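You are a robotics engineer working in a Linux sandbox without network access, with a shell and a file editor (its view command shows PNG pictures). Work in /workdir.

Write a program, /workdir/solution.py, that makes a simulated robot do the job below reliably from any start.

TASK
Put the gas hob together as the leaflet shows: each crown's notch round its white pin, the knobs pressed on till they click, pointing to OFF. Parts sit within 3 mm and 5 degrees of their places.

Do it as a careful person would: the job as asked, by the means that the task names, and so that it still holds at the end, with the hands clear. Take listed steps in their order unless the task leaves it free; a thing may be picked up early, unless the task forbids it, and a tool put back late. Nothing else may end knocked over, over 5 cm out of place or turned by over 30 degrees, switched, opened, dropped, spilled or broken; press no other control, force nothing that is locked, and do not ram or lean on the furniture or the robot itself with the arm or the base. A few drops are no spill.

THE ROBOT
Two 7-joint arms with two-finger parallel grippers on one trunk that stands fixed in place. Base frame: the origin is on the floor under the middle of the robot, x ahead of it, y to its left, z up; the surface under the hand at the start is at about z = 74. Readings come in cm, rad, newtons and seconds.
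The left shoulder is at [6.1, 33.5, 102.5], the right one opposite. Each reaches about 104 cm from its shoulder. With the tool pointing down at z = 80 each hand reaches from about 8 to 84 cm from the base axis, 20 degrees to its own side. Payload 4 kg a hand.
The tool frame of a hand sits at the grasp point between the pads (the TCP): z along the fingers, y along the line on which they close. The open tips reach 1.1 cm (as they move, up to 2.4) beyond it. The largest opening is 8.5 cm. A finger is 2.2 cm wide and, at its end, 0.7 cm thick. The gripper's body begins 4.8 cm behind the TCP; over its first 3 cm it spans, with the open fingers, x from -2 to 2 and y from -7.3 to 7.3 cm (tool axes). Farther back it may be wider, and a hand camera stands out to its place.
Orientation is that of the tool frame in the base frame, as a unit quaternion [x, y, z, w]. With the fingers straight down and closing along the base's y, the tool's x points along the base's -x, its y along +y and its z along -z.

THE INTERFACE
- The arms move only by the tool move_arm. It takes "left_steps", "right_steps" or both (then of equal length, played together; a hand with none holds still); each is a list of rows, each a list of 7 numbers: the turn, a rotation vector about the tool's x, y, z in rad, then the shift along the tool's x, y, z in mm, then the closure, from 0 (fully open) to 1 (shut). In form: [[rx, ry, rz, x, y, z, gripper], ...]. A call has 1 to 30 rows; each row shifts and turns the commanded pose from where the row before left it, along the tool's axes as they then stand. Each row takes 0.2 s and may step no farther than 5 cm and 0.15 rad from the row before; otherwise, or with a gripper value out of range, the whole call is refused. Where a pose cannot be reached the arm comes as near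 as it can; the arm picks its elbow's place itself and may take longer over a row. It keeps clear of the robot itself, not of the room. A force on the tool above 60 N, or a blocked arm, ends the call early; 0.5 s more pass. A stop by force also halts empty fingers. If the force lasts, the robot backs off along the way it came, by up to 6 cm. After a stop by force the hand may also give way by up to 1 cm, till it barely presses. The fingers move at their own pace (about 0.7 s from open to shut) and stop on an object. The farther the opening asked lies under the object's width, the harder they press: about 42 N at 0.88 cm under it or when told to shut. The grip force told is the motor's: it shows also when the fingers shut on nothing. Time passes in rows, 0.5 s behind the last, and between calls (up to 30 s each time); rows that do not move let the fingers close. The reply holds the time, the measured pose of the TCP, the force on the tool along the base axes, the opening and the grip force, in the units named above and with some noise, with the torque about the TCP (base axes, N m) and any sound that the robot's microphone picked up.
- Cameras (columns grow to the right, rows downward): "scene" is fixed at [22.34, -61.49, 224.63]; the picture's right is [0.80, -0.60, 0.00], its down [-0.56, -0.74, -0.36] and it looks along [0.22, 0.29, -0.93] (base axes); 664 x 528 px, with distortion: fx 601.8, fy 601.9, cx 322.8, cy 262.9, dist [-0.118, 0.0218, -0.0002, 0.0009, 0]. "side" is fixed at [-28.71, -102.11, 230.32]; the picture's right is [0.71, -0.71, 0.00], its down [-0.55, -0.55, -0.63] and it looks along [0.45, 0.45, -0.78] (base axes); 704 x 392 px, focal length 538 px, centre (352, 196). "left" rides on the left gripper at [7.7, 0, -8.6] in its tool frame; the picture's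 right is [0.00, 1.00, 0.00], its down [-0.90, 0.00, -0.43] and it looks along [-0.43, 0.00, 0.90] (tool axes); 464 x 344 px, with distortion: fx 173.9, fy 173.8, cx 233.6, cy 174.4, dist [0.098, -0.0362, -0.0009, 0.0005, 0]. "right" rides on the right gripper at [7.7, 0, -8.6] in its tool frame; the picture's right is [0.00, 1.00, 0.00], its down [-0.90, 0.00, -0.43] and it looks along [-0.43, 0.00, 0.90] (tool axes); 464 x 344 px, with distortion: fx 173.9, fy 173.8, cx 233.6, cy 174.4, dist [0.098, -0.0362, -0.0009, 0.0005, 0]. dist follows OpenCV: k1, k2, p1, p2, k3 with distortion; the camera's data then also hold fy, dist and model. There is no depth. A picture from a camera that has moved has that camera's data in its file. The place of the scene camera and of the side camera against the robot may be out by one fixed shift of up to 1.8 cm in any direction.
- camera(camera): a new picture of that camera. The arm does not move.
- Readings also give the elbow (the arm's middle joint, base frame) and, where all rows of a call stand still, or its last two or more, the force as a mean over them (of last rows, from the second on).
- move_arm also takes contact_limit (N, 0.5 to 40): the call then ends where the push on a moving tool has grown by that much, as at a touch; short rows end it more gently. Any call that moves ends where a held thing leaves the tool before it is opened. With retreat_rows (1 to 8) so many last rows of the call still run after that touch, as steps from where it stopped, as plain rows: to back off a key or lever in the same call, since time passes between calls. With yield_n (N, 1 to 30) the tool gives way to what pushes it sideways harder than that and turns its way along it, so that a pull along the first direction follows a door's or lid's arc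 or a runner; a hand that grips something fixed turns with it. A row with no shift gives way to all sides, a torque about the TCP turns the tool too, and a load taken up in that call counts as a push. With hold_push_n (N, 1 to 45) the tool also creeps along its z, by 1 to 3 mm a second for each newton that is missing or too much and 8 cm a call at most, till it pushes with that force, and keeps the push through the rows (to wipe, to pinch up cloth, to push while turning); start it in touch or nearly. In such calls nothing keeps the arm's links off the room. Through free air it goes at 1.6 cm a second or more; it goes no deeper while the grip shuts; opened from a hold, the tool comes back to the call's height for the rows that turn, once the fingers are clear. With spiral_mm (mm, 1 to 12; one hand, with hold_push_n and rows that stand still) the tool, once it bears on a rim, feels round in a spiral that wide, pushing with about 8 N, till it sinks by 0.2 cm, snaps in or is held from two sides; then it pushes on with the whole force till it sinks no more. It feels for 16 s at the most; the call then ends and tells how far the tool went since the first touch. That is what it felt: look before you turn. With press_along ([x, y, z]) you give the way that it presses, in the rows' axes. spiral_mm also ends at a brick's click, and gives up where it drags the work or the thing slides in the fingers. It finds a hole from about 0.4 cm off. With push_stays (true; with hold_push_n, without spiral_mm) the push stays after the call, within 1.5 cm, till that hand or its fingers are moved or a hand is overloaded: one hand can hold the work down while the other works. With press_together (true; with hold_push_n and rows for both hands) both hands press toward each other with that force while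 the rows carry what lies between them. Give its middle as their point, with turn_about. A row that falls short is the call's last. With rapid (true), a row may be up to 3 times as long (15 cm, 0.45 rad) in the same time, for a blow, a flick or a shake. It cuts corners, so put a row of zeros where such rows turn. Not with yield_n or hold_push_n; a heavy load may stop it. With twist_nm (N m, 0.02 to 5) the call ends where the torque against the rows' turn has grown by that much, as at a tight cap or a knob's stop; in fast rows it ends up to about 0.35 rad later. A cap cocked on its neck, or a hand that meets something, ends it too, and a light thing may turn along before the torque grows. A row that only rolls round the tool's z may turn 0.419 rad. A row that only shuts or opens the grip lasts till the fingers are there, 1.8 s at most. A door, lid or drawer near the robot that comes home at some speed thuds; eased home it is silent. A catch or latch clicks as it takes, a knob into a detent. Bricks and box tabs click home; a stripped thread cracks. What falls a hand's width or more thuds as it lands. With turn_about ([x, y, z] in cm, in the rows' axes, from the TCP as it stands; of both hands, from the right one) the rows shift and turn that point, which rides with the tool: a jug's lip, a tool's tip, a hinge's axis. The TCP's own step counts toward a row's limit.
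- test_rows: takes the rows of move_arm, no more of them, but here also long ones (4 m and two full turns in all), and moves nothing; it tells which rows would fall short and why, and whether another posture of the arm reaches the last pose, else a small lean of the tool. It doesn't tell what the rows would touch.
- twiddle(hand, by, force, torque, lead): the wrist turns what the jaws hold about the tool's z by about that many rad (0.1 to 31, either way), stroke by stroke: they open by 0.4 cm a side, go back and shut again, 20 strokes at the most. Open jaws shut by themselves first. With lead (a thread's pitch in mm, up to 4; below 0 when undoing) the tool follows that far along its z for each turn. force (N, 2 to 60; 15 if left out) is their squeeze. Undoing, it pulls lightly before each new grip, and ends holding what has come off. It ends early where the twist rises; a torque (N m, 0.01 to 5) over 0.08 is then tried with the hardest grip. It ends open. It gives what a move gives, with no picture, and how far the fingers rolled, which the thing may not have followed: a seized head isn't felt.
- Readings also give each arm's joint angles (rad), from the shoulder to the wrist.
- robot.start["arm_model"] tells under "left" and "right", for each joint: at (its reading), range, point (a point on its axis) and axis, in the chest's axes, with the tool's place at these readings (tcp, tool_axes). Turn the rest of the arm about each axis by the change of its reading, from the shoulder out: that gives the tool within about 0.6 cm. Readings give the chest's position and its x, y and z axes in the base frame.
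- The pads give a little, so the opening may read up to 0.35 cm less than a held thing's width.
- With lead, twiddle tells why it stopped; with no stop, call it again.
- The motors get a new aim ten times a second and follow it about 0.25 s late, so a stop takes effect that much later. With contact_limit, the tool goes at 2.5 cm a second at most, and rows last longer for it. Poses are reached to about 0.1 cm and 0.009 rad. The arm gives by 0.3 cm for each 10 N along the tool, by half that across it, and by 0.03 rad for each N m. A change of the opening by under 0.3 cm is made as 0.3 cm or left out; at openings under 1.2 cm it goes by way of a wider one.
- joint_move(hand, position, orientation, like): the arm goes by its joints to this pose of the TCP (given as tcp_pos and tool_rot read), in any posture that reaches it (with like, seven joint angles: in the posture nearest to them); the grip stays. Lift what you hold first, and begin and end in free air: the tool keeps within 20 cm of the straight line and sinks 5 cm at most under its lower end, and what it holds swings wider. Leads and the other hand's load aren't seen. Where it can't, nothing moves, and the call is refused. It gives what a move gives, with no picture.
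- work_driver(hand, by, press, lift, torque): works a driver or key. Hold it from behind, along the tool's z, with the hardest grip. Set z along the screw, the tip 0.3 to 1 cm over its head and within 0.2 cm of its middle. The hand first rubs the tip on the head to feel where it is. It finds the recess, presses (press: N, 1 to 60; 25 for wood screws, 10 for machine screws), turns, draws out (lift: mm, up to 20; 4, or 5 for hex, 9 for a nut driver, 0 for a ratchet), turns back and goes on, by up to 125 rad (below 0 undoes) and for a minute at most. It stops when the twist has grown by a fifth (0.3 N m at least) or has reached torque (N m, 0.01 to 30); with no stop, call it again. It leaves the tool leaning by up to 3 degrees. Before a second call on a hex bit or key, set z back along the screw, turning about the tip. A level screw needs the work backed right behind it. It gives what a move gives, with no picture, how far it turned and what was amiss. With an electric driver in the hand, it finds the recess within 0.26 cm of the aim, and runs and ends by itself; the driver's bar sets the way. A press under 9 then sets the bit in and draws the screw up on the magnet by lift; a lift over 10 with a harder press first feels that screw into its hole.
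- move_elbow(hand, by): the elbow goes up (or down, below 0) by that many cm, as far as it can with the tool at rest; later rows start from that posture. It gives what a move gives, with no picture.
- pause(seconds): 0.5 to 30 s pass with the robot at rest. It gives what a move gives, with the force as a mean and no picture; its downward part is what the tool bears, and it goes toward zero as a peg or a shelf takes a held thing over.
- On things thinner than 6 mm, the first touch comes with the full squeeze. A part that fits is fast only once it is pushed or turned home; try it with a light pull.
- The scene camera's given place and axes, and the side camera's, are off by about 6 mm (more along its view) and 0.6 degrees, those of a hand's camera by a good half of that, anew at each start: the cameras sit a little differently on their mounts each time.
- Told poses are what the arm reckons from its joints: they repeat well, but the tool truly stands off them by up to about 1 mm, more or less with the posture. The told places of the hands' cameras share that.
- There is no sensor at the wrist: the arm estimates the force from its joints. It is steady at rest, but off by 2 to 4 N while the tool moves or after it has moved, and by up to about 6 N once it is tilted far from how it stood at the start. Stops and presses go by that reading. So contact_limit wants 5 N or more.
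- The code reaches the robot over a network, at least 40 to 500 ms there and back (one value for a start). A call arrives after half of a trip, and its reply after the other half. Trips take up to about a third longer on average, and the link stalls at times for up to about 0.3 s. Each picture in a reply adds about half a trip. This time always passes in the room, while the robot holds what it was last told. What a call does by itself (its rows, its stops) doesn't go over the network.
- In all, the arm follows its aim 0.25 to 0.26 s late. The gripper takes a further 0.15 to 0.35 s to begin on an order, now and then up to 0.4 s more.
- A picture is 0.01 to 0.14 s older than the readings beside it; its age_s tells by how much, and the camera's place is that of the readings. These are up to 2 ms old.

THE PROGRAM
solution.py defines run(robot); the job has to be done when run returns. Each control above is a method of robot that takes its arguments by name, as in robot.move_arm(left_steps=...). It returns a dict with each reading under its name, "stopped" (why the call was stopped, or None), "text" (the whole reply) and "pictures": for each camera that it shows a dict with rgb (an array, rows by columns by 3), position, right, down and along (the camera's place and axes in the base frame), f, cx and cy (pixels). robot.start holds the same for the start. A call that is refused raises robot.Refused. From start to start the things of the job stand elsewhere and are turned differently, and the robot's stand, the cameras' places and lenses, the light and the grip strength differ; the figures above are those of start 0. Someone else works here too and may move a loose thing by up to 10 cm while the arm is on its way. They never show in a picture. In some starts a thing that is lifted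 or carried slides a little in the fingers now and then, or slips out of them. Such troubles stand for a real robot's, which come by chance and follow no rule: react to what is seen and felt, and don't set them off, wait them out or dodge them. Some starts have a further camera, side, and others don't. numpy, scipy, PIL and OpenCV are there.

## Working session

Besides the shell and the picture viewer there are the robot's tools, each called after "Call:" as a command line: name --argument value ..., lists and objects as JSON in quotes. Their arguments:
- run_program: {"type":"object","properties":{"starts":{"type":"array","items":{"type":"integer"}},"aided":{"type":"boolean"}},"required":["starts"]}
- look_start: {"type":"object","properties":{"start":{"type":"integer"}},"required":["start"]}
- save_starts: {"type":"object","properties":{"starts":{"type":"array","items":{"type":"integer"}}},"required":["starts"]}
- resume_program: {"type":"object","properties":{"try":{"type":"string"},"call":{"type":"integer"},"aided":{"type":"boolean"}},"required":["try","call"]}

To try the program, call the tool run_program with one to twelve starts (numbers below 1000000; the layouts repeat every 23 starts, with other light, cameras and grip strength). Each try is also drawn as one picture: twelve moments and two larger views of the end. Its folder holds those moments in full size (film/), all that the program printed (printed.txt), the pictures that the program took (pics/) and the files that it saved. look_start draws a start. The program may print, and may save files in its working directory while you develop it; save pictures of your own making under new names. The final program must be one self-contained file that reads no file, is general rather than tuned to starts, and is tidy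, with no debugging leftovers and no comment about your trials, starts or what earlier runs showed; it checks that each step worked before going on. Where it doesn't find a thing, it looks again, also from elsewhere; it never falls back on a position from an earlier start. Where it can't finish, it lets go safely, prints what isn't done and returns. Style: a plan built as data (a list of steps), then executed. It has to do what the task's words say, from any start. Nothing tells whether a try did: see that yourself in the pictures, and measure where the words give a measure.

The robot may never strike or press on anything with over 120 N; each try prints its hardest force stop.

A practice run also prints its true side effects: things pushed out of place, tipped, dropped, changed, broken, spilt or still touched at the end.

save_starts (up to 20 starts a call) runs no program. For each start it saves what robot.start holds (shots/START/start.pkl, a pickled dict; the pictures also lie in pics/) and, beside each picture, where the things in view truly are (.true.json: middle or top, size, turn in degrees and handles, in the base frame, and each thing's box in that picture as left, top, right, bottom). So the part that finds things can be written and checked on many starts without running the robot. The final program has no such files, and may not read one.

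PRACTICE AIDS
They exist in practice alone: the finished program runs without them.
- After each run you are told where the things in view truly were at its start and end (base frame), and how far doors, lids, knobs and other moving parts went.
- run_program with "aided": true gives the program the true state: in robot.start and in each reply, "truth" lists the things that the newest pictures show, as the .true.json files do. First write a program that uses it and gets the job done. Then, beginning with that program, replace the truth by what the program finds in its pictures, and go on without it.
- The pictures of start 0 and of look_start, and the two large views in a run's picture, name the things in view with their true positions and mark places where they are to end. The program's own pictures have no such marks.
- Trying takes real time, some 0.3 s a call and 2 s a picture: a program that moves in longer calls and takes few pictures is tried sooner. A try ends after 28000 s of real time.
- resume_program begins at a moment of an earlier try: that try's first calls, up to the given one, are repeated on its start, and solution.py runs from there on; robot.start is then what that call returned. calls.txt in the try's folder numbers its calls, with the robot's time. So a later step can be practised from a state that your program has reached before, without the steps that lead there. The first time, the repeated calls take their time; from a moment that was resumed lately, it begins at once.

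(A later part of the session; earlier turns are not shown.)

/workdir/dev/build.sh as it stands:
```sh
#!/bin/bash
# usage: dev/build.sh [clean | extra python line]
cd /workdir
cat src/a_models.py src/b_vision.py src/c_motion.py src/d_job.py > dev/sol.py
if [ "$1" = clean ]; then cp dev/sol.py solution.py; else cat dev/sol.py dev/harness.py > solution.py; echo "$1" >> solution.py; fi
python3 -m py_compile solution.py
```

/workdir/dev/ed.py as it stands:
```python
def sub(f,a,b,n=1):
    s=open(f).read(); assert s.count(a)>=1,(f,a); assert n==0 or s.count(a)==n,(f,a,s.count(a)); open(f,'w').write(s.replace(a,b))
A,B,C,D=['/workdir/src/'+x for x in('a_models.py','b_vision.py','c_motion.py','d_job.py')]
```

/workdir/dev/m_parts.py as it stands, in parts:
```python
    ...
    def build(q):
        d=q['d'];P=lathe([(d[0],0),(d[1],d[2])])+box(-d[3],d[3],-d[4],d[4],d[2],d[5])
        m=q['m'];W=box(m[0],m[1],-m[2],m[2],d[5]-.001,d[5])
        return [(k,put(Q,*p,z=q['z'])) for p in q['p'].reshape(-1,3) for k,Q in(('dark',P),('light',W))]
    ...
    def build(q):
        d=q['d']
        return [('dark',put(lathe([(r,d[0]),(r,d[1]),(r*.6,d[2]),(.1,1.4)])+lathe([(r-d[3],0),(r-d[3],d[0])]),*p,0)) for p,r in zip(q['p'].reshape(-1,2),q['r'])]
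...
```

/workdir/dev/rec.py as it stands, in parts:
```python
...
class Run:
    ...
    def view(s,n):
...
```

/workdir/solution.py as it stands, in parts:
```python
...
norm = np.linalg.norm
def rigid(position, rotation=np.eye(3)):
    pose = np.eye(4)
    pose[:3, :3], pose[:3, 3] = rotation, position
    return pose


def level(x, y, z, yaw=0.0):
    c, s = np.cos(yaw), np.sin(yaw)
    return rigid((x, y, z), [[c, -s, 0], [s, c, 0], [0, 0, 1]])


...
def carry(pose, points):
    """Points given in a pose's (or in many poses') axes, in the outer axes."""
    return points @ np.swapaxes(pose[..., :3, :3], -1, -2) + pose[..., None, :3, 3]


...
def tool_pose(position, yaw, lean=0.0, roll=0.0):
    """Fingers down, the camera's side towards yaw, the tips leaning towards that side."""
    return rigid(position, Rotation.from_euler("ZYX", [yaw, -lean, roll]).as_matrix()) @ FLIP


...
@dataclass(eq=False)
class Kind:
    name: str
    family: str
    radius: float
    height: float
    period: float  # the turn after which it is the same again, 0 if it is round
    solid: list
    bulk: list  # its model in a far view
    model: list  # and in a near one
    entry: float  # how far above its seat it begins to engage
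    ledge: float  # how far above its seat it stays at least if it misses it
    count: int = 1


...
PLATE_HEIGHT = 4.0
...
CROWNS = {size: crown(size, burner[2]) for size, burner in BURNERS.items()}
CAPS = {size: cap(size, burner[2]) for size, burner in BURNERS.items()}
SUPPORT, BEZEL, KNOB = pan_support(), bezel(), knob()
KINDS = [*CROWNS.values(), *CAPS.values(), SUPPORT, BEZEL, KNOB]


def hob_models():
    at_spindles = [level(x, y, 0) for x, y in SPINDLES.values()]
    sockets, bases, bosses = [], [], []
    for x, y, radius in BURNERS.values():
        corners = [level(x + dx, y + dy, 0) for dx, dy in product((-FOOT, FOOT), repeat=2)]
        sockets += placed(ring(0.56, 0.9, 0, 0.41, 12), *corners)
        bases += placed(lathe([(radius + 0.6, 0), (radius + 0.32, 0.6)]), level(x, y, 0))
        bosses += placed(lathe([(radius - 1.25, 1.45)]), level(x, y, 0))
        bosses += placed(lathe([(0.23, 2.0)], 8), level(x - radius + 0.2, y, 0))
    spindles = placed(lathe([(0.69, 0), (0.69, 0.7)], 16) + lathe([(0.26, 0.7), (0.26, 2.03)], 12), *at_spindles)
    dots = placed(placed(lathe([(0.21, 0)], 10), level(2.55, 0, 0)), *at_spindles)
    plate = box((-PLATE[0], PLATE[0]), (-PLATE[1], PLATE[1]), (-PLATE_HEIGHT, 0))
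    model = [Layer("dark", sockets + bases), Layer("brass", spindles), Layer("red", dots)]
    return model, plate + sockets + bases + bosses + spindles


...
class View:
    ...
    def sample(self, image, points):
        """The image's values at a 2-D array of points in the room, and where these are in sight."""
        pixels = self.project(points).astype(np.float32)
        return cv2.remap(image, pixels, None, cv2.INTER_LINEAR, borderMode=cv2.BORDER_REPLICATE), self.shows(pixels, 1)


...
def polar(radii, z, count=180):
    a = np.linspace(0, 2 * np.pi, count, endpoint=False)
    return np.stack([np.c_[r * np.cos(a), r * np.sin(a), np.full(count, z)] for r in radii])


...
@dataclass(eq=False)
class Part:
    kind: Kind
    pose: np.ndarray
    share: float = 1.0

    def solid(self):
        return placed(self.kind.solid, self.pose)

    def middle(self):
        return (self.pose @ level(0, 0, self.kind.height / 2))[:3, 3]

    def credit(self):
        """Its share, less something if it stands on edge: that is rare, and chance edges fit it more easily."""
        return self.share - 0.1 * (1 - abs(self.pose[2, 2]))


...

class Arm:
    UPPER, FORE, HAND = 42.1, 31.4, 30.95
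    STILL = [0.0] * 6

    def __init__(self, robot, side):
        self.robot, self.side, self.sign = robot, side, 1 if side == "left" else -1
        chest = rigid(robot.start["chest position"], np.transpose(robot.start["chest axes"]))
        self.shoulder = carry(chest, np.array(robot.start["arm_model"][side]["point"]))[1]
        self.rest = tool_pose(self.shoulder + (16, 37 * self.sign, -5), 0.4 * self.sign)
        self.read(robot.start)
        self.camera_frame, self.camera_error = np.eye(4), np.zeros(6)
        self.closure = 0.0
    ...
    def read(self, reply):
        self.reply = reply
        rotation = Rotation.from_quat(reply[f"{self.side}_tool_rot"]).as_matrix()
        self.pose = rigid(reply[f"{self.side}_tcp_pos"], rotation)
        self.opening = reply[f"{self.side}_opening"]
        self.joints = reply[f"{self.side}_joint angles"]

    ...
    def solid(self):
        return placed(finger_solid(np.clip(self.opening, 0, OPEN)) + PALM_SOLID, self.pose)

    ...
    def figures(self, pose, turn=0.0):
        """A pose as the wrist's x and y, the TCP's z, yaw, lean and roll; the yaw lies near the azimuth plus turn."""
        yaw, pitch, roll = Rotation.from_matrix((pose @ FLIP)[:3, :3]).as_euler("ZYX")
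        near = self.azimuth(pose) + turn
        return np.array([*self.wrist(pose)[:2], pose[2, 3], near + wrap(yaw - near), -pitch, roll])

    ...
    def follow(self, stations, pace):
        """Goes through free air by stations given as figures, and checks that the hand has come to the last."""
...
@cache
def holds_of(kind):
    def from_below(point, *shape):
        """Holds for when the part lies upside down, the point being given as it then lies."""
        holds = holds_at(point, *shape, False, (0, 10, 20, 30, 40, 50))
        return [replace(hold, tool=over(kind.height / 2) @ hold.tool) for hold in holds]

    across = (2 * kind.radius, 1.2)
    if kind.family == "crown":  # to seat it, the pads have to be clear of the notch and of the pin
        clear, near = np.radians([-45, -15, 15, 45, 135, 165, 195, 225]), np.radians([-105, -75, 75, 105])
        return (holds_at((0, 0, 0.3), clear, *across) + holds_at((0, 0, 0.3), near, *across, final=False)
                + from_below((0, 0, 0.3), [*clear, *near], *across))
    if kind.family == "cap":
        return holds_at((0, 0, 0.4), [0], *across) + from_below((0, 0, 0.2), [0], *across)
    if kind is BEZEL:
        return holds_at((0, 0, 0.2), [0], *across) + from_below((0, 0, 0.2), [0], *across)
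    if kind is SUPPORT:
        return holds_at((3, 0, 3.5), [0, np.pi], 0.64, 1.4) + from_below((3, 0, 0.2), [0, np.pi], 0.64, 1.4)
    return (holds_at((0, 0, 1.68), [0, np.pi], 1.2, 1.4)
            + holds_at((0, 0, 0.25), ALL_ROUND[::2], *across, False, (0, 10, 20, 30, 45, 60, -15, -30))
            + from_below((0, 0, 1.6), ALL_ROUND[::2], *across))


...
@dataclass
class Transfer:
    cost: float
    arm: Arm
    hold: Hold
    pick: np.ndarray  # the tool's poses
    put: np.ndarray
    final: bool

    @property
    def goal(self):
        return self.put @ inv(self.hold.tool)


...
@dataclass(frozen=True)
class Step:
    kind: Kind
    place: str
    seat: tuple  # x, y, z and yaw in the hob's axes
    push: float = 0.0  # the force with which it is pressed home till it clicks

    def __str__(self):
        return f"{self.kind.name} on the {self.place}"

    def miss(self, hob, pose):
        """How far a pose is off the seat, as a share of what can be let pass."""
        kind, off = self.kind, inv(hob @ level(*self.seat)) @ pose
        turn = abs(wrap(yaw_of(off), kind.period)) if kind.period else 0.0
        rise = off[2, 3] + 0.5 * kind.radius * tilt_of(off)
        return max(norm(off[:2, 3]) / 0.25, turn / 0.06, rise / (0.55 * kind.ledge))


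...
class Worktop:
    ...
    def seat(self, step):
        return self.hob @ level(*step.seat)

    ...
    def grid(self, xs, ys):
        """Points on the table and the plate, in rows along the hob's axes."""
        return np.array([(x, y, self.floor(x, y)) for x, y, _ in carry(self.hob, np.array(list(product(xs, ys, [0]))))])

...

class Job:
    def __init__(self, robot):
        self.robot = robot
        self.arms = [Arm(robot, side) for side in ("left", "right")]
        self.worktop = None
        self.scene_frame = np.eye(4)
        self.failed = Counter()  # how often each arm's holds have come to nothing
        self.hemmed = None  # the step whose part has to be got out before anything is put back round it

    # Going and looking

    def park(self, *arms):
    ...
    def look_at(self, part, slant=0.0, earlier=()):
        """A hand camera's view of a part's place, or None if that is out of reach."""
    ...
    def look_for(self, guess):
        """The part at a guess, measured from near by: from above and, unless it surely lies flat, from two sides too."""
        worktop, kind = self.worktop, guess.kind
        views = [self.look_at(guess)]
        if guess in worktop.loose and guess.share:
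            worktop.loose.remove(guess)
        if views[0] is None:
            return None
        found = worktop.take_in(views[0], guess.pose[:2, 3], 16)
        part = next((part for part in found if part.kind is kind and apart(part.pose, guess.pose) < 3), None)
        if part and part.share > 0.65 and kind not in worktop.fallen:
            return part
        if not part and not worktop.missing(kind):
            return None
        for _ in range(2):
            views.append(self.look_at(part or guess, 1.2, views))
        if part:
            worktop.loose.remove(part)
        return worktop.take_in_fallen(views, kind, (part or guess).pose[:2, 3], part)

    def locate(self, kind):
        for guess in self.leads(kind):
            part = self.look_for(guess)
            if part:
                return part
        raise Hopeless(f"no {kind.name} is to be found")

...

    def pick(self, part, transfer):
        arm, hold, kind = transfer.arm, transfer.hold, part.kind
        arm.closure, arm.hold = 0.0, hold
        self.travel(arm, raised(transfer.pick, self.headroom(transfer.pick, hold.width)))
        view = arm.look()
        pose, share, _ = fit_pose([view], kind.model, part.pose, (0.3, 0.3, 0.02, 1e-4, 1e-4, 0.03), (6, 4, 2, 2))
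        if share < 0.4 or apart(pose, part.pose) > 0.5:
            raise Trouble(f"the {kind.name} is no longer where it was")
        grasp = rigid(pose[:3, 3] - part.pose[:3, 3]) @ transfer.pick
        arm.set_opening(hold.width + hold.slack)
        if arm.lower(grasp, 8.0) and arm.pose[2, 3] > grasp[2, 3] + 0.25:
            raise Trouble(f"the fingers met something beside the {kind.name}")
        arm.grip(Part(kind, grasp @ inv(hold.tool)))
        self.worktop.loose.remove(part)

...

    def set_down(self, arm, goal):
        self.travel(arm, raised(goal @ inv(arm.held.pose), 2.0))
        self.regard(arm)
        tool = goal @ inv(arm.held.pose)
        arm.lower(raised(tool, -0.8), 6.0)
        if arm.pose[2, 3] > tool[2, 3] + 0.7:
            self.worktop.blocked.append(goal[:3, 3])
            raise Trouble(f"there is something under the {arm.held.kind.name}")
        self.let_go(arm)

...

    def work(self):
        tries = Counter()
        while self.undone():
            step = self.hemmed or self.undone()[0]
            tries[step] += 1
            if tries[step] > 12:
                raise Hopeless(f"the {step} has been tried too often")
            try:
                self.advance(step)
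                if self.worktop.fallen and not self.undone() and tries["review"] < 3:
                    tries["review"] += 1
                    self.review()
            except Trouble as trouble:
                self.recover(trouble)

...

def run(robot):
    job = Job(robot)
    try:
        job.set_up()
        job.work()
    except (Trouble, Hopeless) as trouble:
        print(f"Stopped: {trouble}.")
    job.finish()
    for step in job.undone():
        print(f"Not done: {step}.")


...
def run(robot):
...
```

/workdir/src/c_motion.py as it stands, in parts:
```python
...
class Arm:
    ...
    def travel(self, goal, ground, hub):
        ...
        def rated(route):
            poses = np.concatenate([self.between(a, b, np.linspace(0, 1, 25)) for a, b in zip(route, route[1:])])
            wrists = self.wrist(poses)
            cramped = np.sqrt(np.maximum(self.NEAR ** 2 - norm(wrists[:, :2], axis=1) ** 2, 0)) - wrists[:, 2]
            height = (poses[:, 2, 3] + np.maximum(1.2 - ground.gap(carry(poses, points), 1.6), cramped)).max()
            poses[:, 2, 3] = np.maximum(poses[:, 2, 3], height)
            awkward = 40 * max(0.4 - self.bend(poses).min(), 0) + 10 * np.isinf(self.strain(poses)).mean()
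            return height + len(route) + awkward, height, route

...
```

```bash
cd /workdir && python3 - <<'EOF'
import sys; sys.path.insert(0,'dev')
from ed import *
sub(C,'''            cramped = np.sqrt(np.maximum(self.NEAR ** 2 - norm(wrists[:, :2], axis=1) ** 2, 0)) - wrists[:, 2]
''','''            lack = self.NEAR ** 2 - norm(wrists[:, :2], axis=1) ** 2
            cramped = np.where(lack > 0, np.sqrt(np.abs(lack)) - wrists[:, 2], -np.inf)
''')
EOF
dev/build.sh; cat > dev/exp_sweep.py <<'EOF'
def work(job):
    w = job.worktop
    for place in w.grid(range(-16, 33, 15), range(-60, 61, 15)):
        views = []
        try:
            for slant in (0, 1.2, 1.2):
                v = job.look_at(Part(KNOB, rigid(place), 0.0), slant, views)
                if v is None: print("unreachable", place.round()); break
                views.append(v)
        except Trouble as t:
            print(place.round(), slant, t)
Job.work = work
Job.undone = lambda s: []
EOF
cat dev/exp_sweep.py >> solution.py
```

```text
(no output)
```

Call:
run_program --starts '[9,22]' --aided true

```text
start 9: the program ran to its end; ended at 995 s after 347 calls; force stops 0; side effects: none; picture: runs/020_start9/film.png
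truly, at the start (base frame, cm): small burner crown middle [57.4, 45.7, 74.8], turned 118.0 degrees; small burner cap middle [60.0, -27.4, 74.7], turned 176.0 degrees; pan support middle [54.1, 22.4, 76.3], turned -92.0 degrees; medium burner crown middle [65.9, 26.7, 74.8], turned 92.0 degrees; medium burner cap middle [90.4, -49.1, 74.7], turned 100.0 degrees; pan support middle [91.1, 34.4, 76.3], turned -62.0 degrees; large burner crown middle [73.2, 37.2, 74.8], turned -41.0 degrees; large burner cap middle [63.0, -57.2, 74.7], turned -11.0 degrees; pan support middle [79.5, -33.5, 76.3], turned 169.0 degrees; knob bezel middle [46.9, -31.7, 74.4], turned -61.0 degrees; knob bezel middle [57.2, -37.3, 74.4], turned -27.0 degrees; knob bezel middle [58.5, 35.4, 74.4], turned -73.0 degrees; hob knob middle [61.7, -43.8, 75.4], turned 95.0 degrees; hob knob middle [52.5, -52.8, 75.4], turned -37.0 degrees; hob knob middle [46.4, -52.8, 75.4], turned -10.0 degrees; gas hob middle [65.0, -5.0, 77.0], turned -90.0 degrees
truly, at the end (base frame, cm): small burner crown middle [57.4, 45.7, 74.8], turned 118.0 degrees; small burner cap middle [60.0, -27.4, 74.7], turned 176.0 degrees; pan support middle [54.1, 22.4, 76.3], turned -92.0 degrees; medium burner crown middle [65.9, 26.7, 74.8], turned 92.0 degrees; medium burner cap middle [90.4, -49.1, 74.7], turned 100.0 degrees; pan support middle [91.1, 34.4, 76.3], turned -62.0 degrees; large burner crown middle [73.2, 37.2, 74.8], turned -41.0 degrees; large burner cap middle [63.0, -57.2, 74.7], turned -11.0 degrees; pan support middle [79.5, -33.5, 76.3], turned 169.0 degrees; knob bezel middle [46.9, -31.7, 74.4], turned -61.0 degrees; knob bezel middle [57.2, -37.3, 74.4], turned -27.0 degrees; knob bezel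 middle [58.5, 35.4, 74.4], turned -73.0 degrees; hob knob middle [61.7, -43.8, 75.4], turned 95.0 degrees; hob knob middle [52.5, -52.8, 75.4], turned -37.0 degrees; hob knob middle [46.4, -52.8, 75.4], turned -10.0 degrees

start 22: the program ran to its end; ended at 1063 s after 375 calls; force stops 0; side effects: none; picture: runs/020_start22/film.png
truly, at the start (base frame, cm): small burner crown middle [74.6, 37.5, 74.8], turned 5.0 degrees; small burner cap middle [62.4, -33.6, 74.7], turned -164.0 degrees; pan support middle [65.6, 22.6, 76.3], turned -85.0 degrees; medium burner crown middle [62.4, 36.6, 74.8], turned 155.0 degrees; medium burner cap middle [58.9, -45.3, 74.7], turned -114.0 degrees; pan support middle [83.7, 25.1, 76.3], turned -77.0 degrees; large burner crown middle [74.2, 46.3, 74.8], turned 179.0 degrees; large burner cap middle [88.3, -56.3, 74.7], turned 66.0 degrees; pan support middle [93.2, -37.3, 76.3], turned -119.0 degrees; knob bezel middle [61.5, -26.7, 74.4], turned 173.0 degrees; knob bezel middle [78.9, -52.7, 74.4], turned -70.0 degrees; knob bezel middle [64.4, 48.6, 74.4], turned 17.0 degrees; hob knob middle [55.4, -28.9, 75.4], turned 118.0 degrees; hob knob middle [75.3, -31.4, 75.4], turned -74.0 degrees; hob knob middle [70.2, -38.6, 75.4], turned -94.0 degrees; gas hob middle [70.0, -5.0, 77.0], turned -90.0 degrees
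truly, at the end (base frame, cm): small burner crown middle [74.6, 37.5, 74.8], turned 5.0 degrees; small burner cap middle [62.4, -33.6, 74.7], turned -164.0 degrees; pan support middle [65.6, 22.6, 76.3], turned -85.0 degrees; medium burner crown middle [62.4, 36.6, 74.8], turned 155.0 degrees; medium burner cap middle [58.9, -45.3, 74.7], turned -114.0 degrees; pan support middle [83.7, 25.1, 76.3], turned -77.0 degrees; large burner crown middle [74.2, 46.3, 74.8], turned 179.0 degrees; large burner cap middle [88.3, -56.3, 74.7], turned 66.0 degrees; pan support middle [93.2, -37.3, 76.3], turned -119.0 degrees; knob bezel middle [61.5, -26.7, 74.4], turned 173.0 degrees; knob bezel middle [78.9, -52.7, 74.4], turned -70.0 degrees; knob bezel middle [64.4, 48.6, 74.4], turned 17.0 degrees; hob knob middle [55.4, -28.9, 75.4], turned 118.0 degrees; hob knob middle [75.3, -31.4, 75.4], turned -74.0 degrees; hob knob middle [70.2, -38.6, 75.4], turned -94.0 degrees
```

```bash
cd /workdir && cp -r src src_v3 && dev/build.sh clean && awk 'length>120{print FILENAME":"FNR": "length": "$0}' src/*.py; python3 -m pyflakes solution.py 2>&1 | head; python3 - <<'EOF'
import ast,re,collections
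s=open('/workdir/solution.py').read(); t=ast.parse(s)
names=collections.Counter(re.findall(r'[A-Za-z_]\w*',s))
for n in ast.walk(t):
    if isinstance(n,(ast.FunctionDef,ast.ClassDef)) and names[n.name]<2: print('unused',n.name)
    if isinstance(n,(ast.Import,ast.ImportFrom)):
        for a in n.names:
            if names[(a.asname or a.name)]<2: print('unused import',a.name)
    if isinstance(n,ast.Assign):
        for x in ast.walk(n.targets[0]):
            if isinstance(x,ast.Name) and names[x.id]<2: print('unused var',x.id)
print([n.name for n in ast.walk(t) if isinstance(n,(ast.FunctionDef,ast.ClassDef)) and not ast.get_docstring(n) and n.end_lineno-n.lineno>5])
print(len(s.split('\n')))
EOF
```

```text
src/b_vision.py:267: 121:         values, _ = view.sample(grey, carry(np.array([hob @ level(x, y, -PLATE_HEIGHT, a) for x, y, a in tries]), sheet))
src/b_vision.py:290: 121:     colours, seen = view.sample(view.rgb, carry(pose, polar(kind.radius - np.array([0.2, 0.33, 0.7, 0.8]), kind.height)))
src/d_job.py:329: 124:             arm.follow([arm.figures(tool_pose((*arm.shoulder[:2] * (1, 0.3) + (52, 0), arm.shoulder[2] + 8), 0, 0.6))], 4.5)
src/d_job.py:404: 121:         """The part at a guess, measured from near by: from above and, unless it surely lies flat, from two sides too."""
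python3.13: No module named pyflakes
unused var KINDS
unused run
unused __str__
['Kind', 'pan_support', 'hob_models', 'Part', 'Arm', 'holds_of', 'Transfer', 'Step', 'Job', 'run', '__init__', 'pixels', 'fitted', '__init__', '__init__', '__init__', 'locate', 'pick', 'set_down', 'work', 'rated']
1718
```

```bash
cd /workdir && python3 - <<'EOF'
import sys; sys.path.insert(0,'dev')
from ed import *
sub(A,'KINDS = [*CROWNS.values(), *CAPS.values(), SUPPORT, BEZEL, KNOB]\n','')
sub('dev/build.sh','python3 -m py_compile','echo "KINDS = [*CROWNS.values(), *CAPS.values(), SUPPORT, BEZEL, KNOB]" >> dev/sol.py\npython3 -m py_compile')
sub(A,'''class Kind:
    name''','''class Kind:
    """A kind of part. Its axes have their origin in the middle of its underside, and x towards its notch or mark."""
    name''')
sub(A,'''def hob_models():
''','''def hob_models():
    """The bare hob's model and its solid."""
''')
sub(B,'''        values, _ = view.sample(grey, carry(np.array([hob @ level(x, y, -PLATE_HEIGHT, a) for x, y, a in tries]), sheet))
''','''        poses = np.array([hob @ level(x, y, -PLATE_HEIGHT, yaw) for x, y, yaw in tries])
        values, _ = view.sample(grey, carry(poses, sheet))
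''')
sub(B,'''    colours, seen = view.sample(view.rgb, carry(pose, polar(kind.radius - np.array([0.2, 0.33, 0.7, 0.8]), kind.height)))
''','''    radii = kind.radius - np.array([0.2, 0.33, 0.7, 0.8])
    colours, seen = view.sample(view.rgb, carry(pose, polar(radii, kind.height)))
''')
sub(B,'''class Part:
    kind''','''class Part:
    """A part in a pose, and the share of its outline that the pictures bear out."""
    kind''')
sub(C,'''class Arm:
    UPPER''','''class Arm:
    """An arm with its hand and its camera."""

    UPPER''')
sub(D,'''            arm.follow([arm.figures(tool_pose((*arm.shoulder[:2] * (1, 0.3) + (52, 0), arm.shoulder[2] + 8), 0, 0.6))], 4.5)
''','''            lookout = tool_pose(arm.shoulder * (1, 0.3, 1) + (52, 0, 8), 0, 0.6)
            arm.follow([arm.figures(lookout)], 4.5)
''')
sub(D,'''"""The part at a guess, measured from near by: from above and, unless it surely lies flat, from two sides too."""''',
'''"""The part at a guess, seen from near by: from above and, unless it surely lies flat, from two sides too."""''')
sub(D,'''        for _ in range(2):
            views.append(self.look_at(part or guess, 1.2, views))
''','''        for _ in range(2):
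            views += filter(None, [self.look_at(part or guess, 1.2, views)])
''')
sub(D,'''def holds_of(kind):
''','''def holds_of(kind):
    """All the ways to hold a kind of part."""
''')
sub(D,'''class Transfer:
    cost''','''class Transfer:
    """How a part is to be taken from where it lies to its seat (final) or to a spot on the way."""
    cost''')
sub(D,'''class Step:
    kind''','''class Step:
    """A part of some kind that has to go into a seat."""
    kind''')
sub(D,'''class Job:
    def''','''class Job:
    """Carries out the plan."""

    def''')
sub(D,'''    def locate(self, kind):
''','''    def locate(self, kind):
        """Follows the leads till a loose part of this kind is found."""
''')
sub(D,'''    def pick(self, part, transfer):
''','''    def pick(self, part, transfer):
        """Makes sure from just above that the part is still there, and grips it."""
''')
sub(D,'''    def set_down(self, arm, goal):
''','''    def set_down(self, arm, goal):
        """Lowers the held part by touch onto a free spot."""
''')
sub(D,'''    def work(self):
''','''    def work(self):
        """Takes the steps in their order, each till its part has been seen to sit."""
''')
sub(D,'''def run(robot):
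''','''def run(robot):
    """Puts the hob together, and prints what could not be done."""
''')
EOF
dev/build.sh clean; awk 'length>120{print FILENAME":"FNR}' solution.py; grep -n -i "trial\|debug\|start [0-9]\|truth\|pickle\|open(" solution.py; tail -22 solution.py; md5sum solution.py; cp solution.py dev/final_candidate1.py
cat > dev/judge.py <<'EOF'
"""Judges 'truly, at the end' lines pasted on stdin or found in a run folder."""
EOF
ls runs/020_start9
```

```text
        """Lowers whatever is still held till it rests, lets go of it and takes the hands away."""
        for arm in self.arms:
            with suppress(Trouble):
                for _ in range(4):
                    if arm.held and arm.lower(raised(arm.pose, -5), 6.0):
                        self.let_go(arm)
            with suppress(Trouble):
                if self.worktop:
                    self.park(arm)


def run(robot):
    """Puts the hob together, and prints what could not be done."""
    job = Job(robot)
    try:
        job.set_up()
        job.work()
    except (Trouble, Hopeless) as trouble:
        print(f"Stopped: {trouble}.")
    job.finish()
    for step in job.undone():
        print(f"Not done: {step}.")
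c535cfa73201be581c50477134f62a77  solution.py
calls.txt
film
film.png
notes.pkl
pics
printed.txt
rec.pkl
solution.py
trace.txt
```

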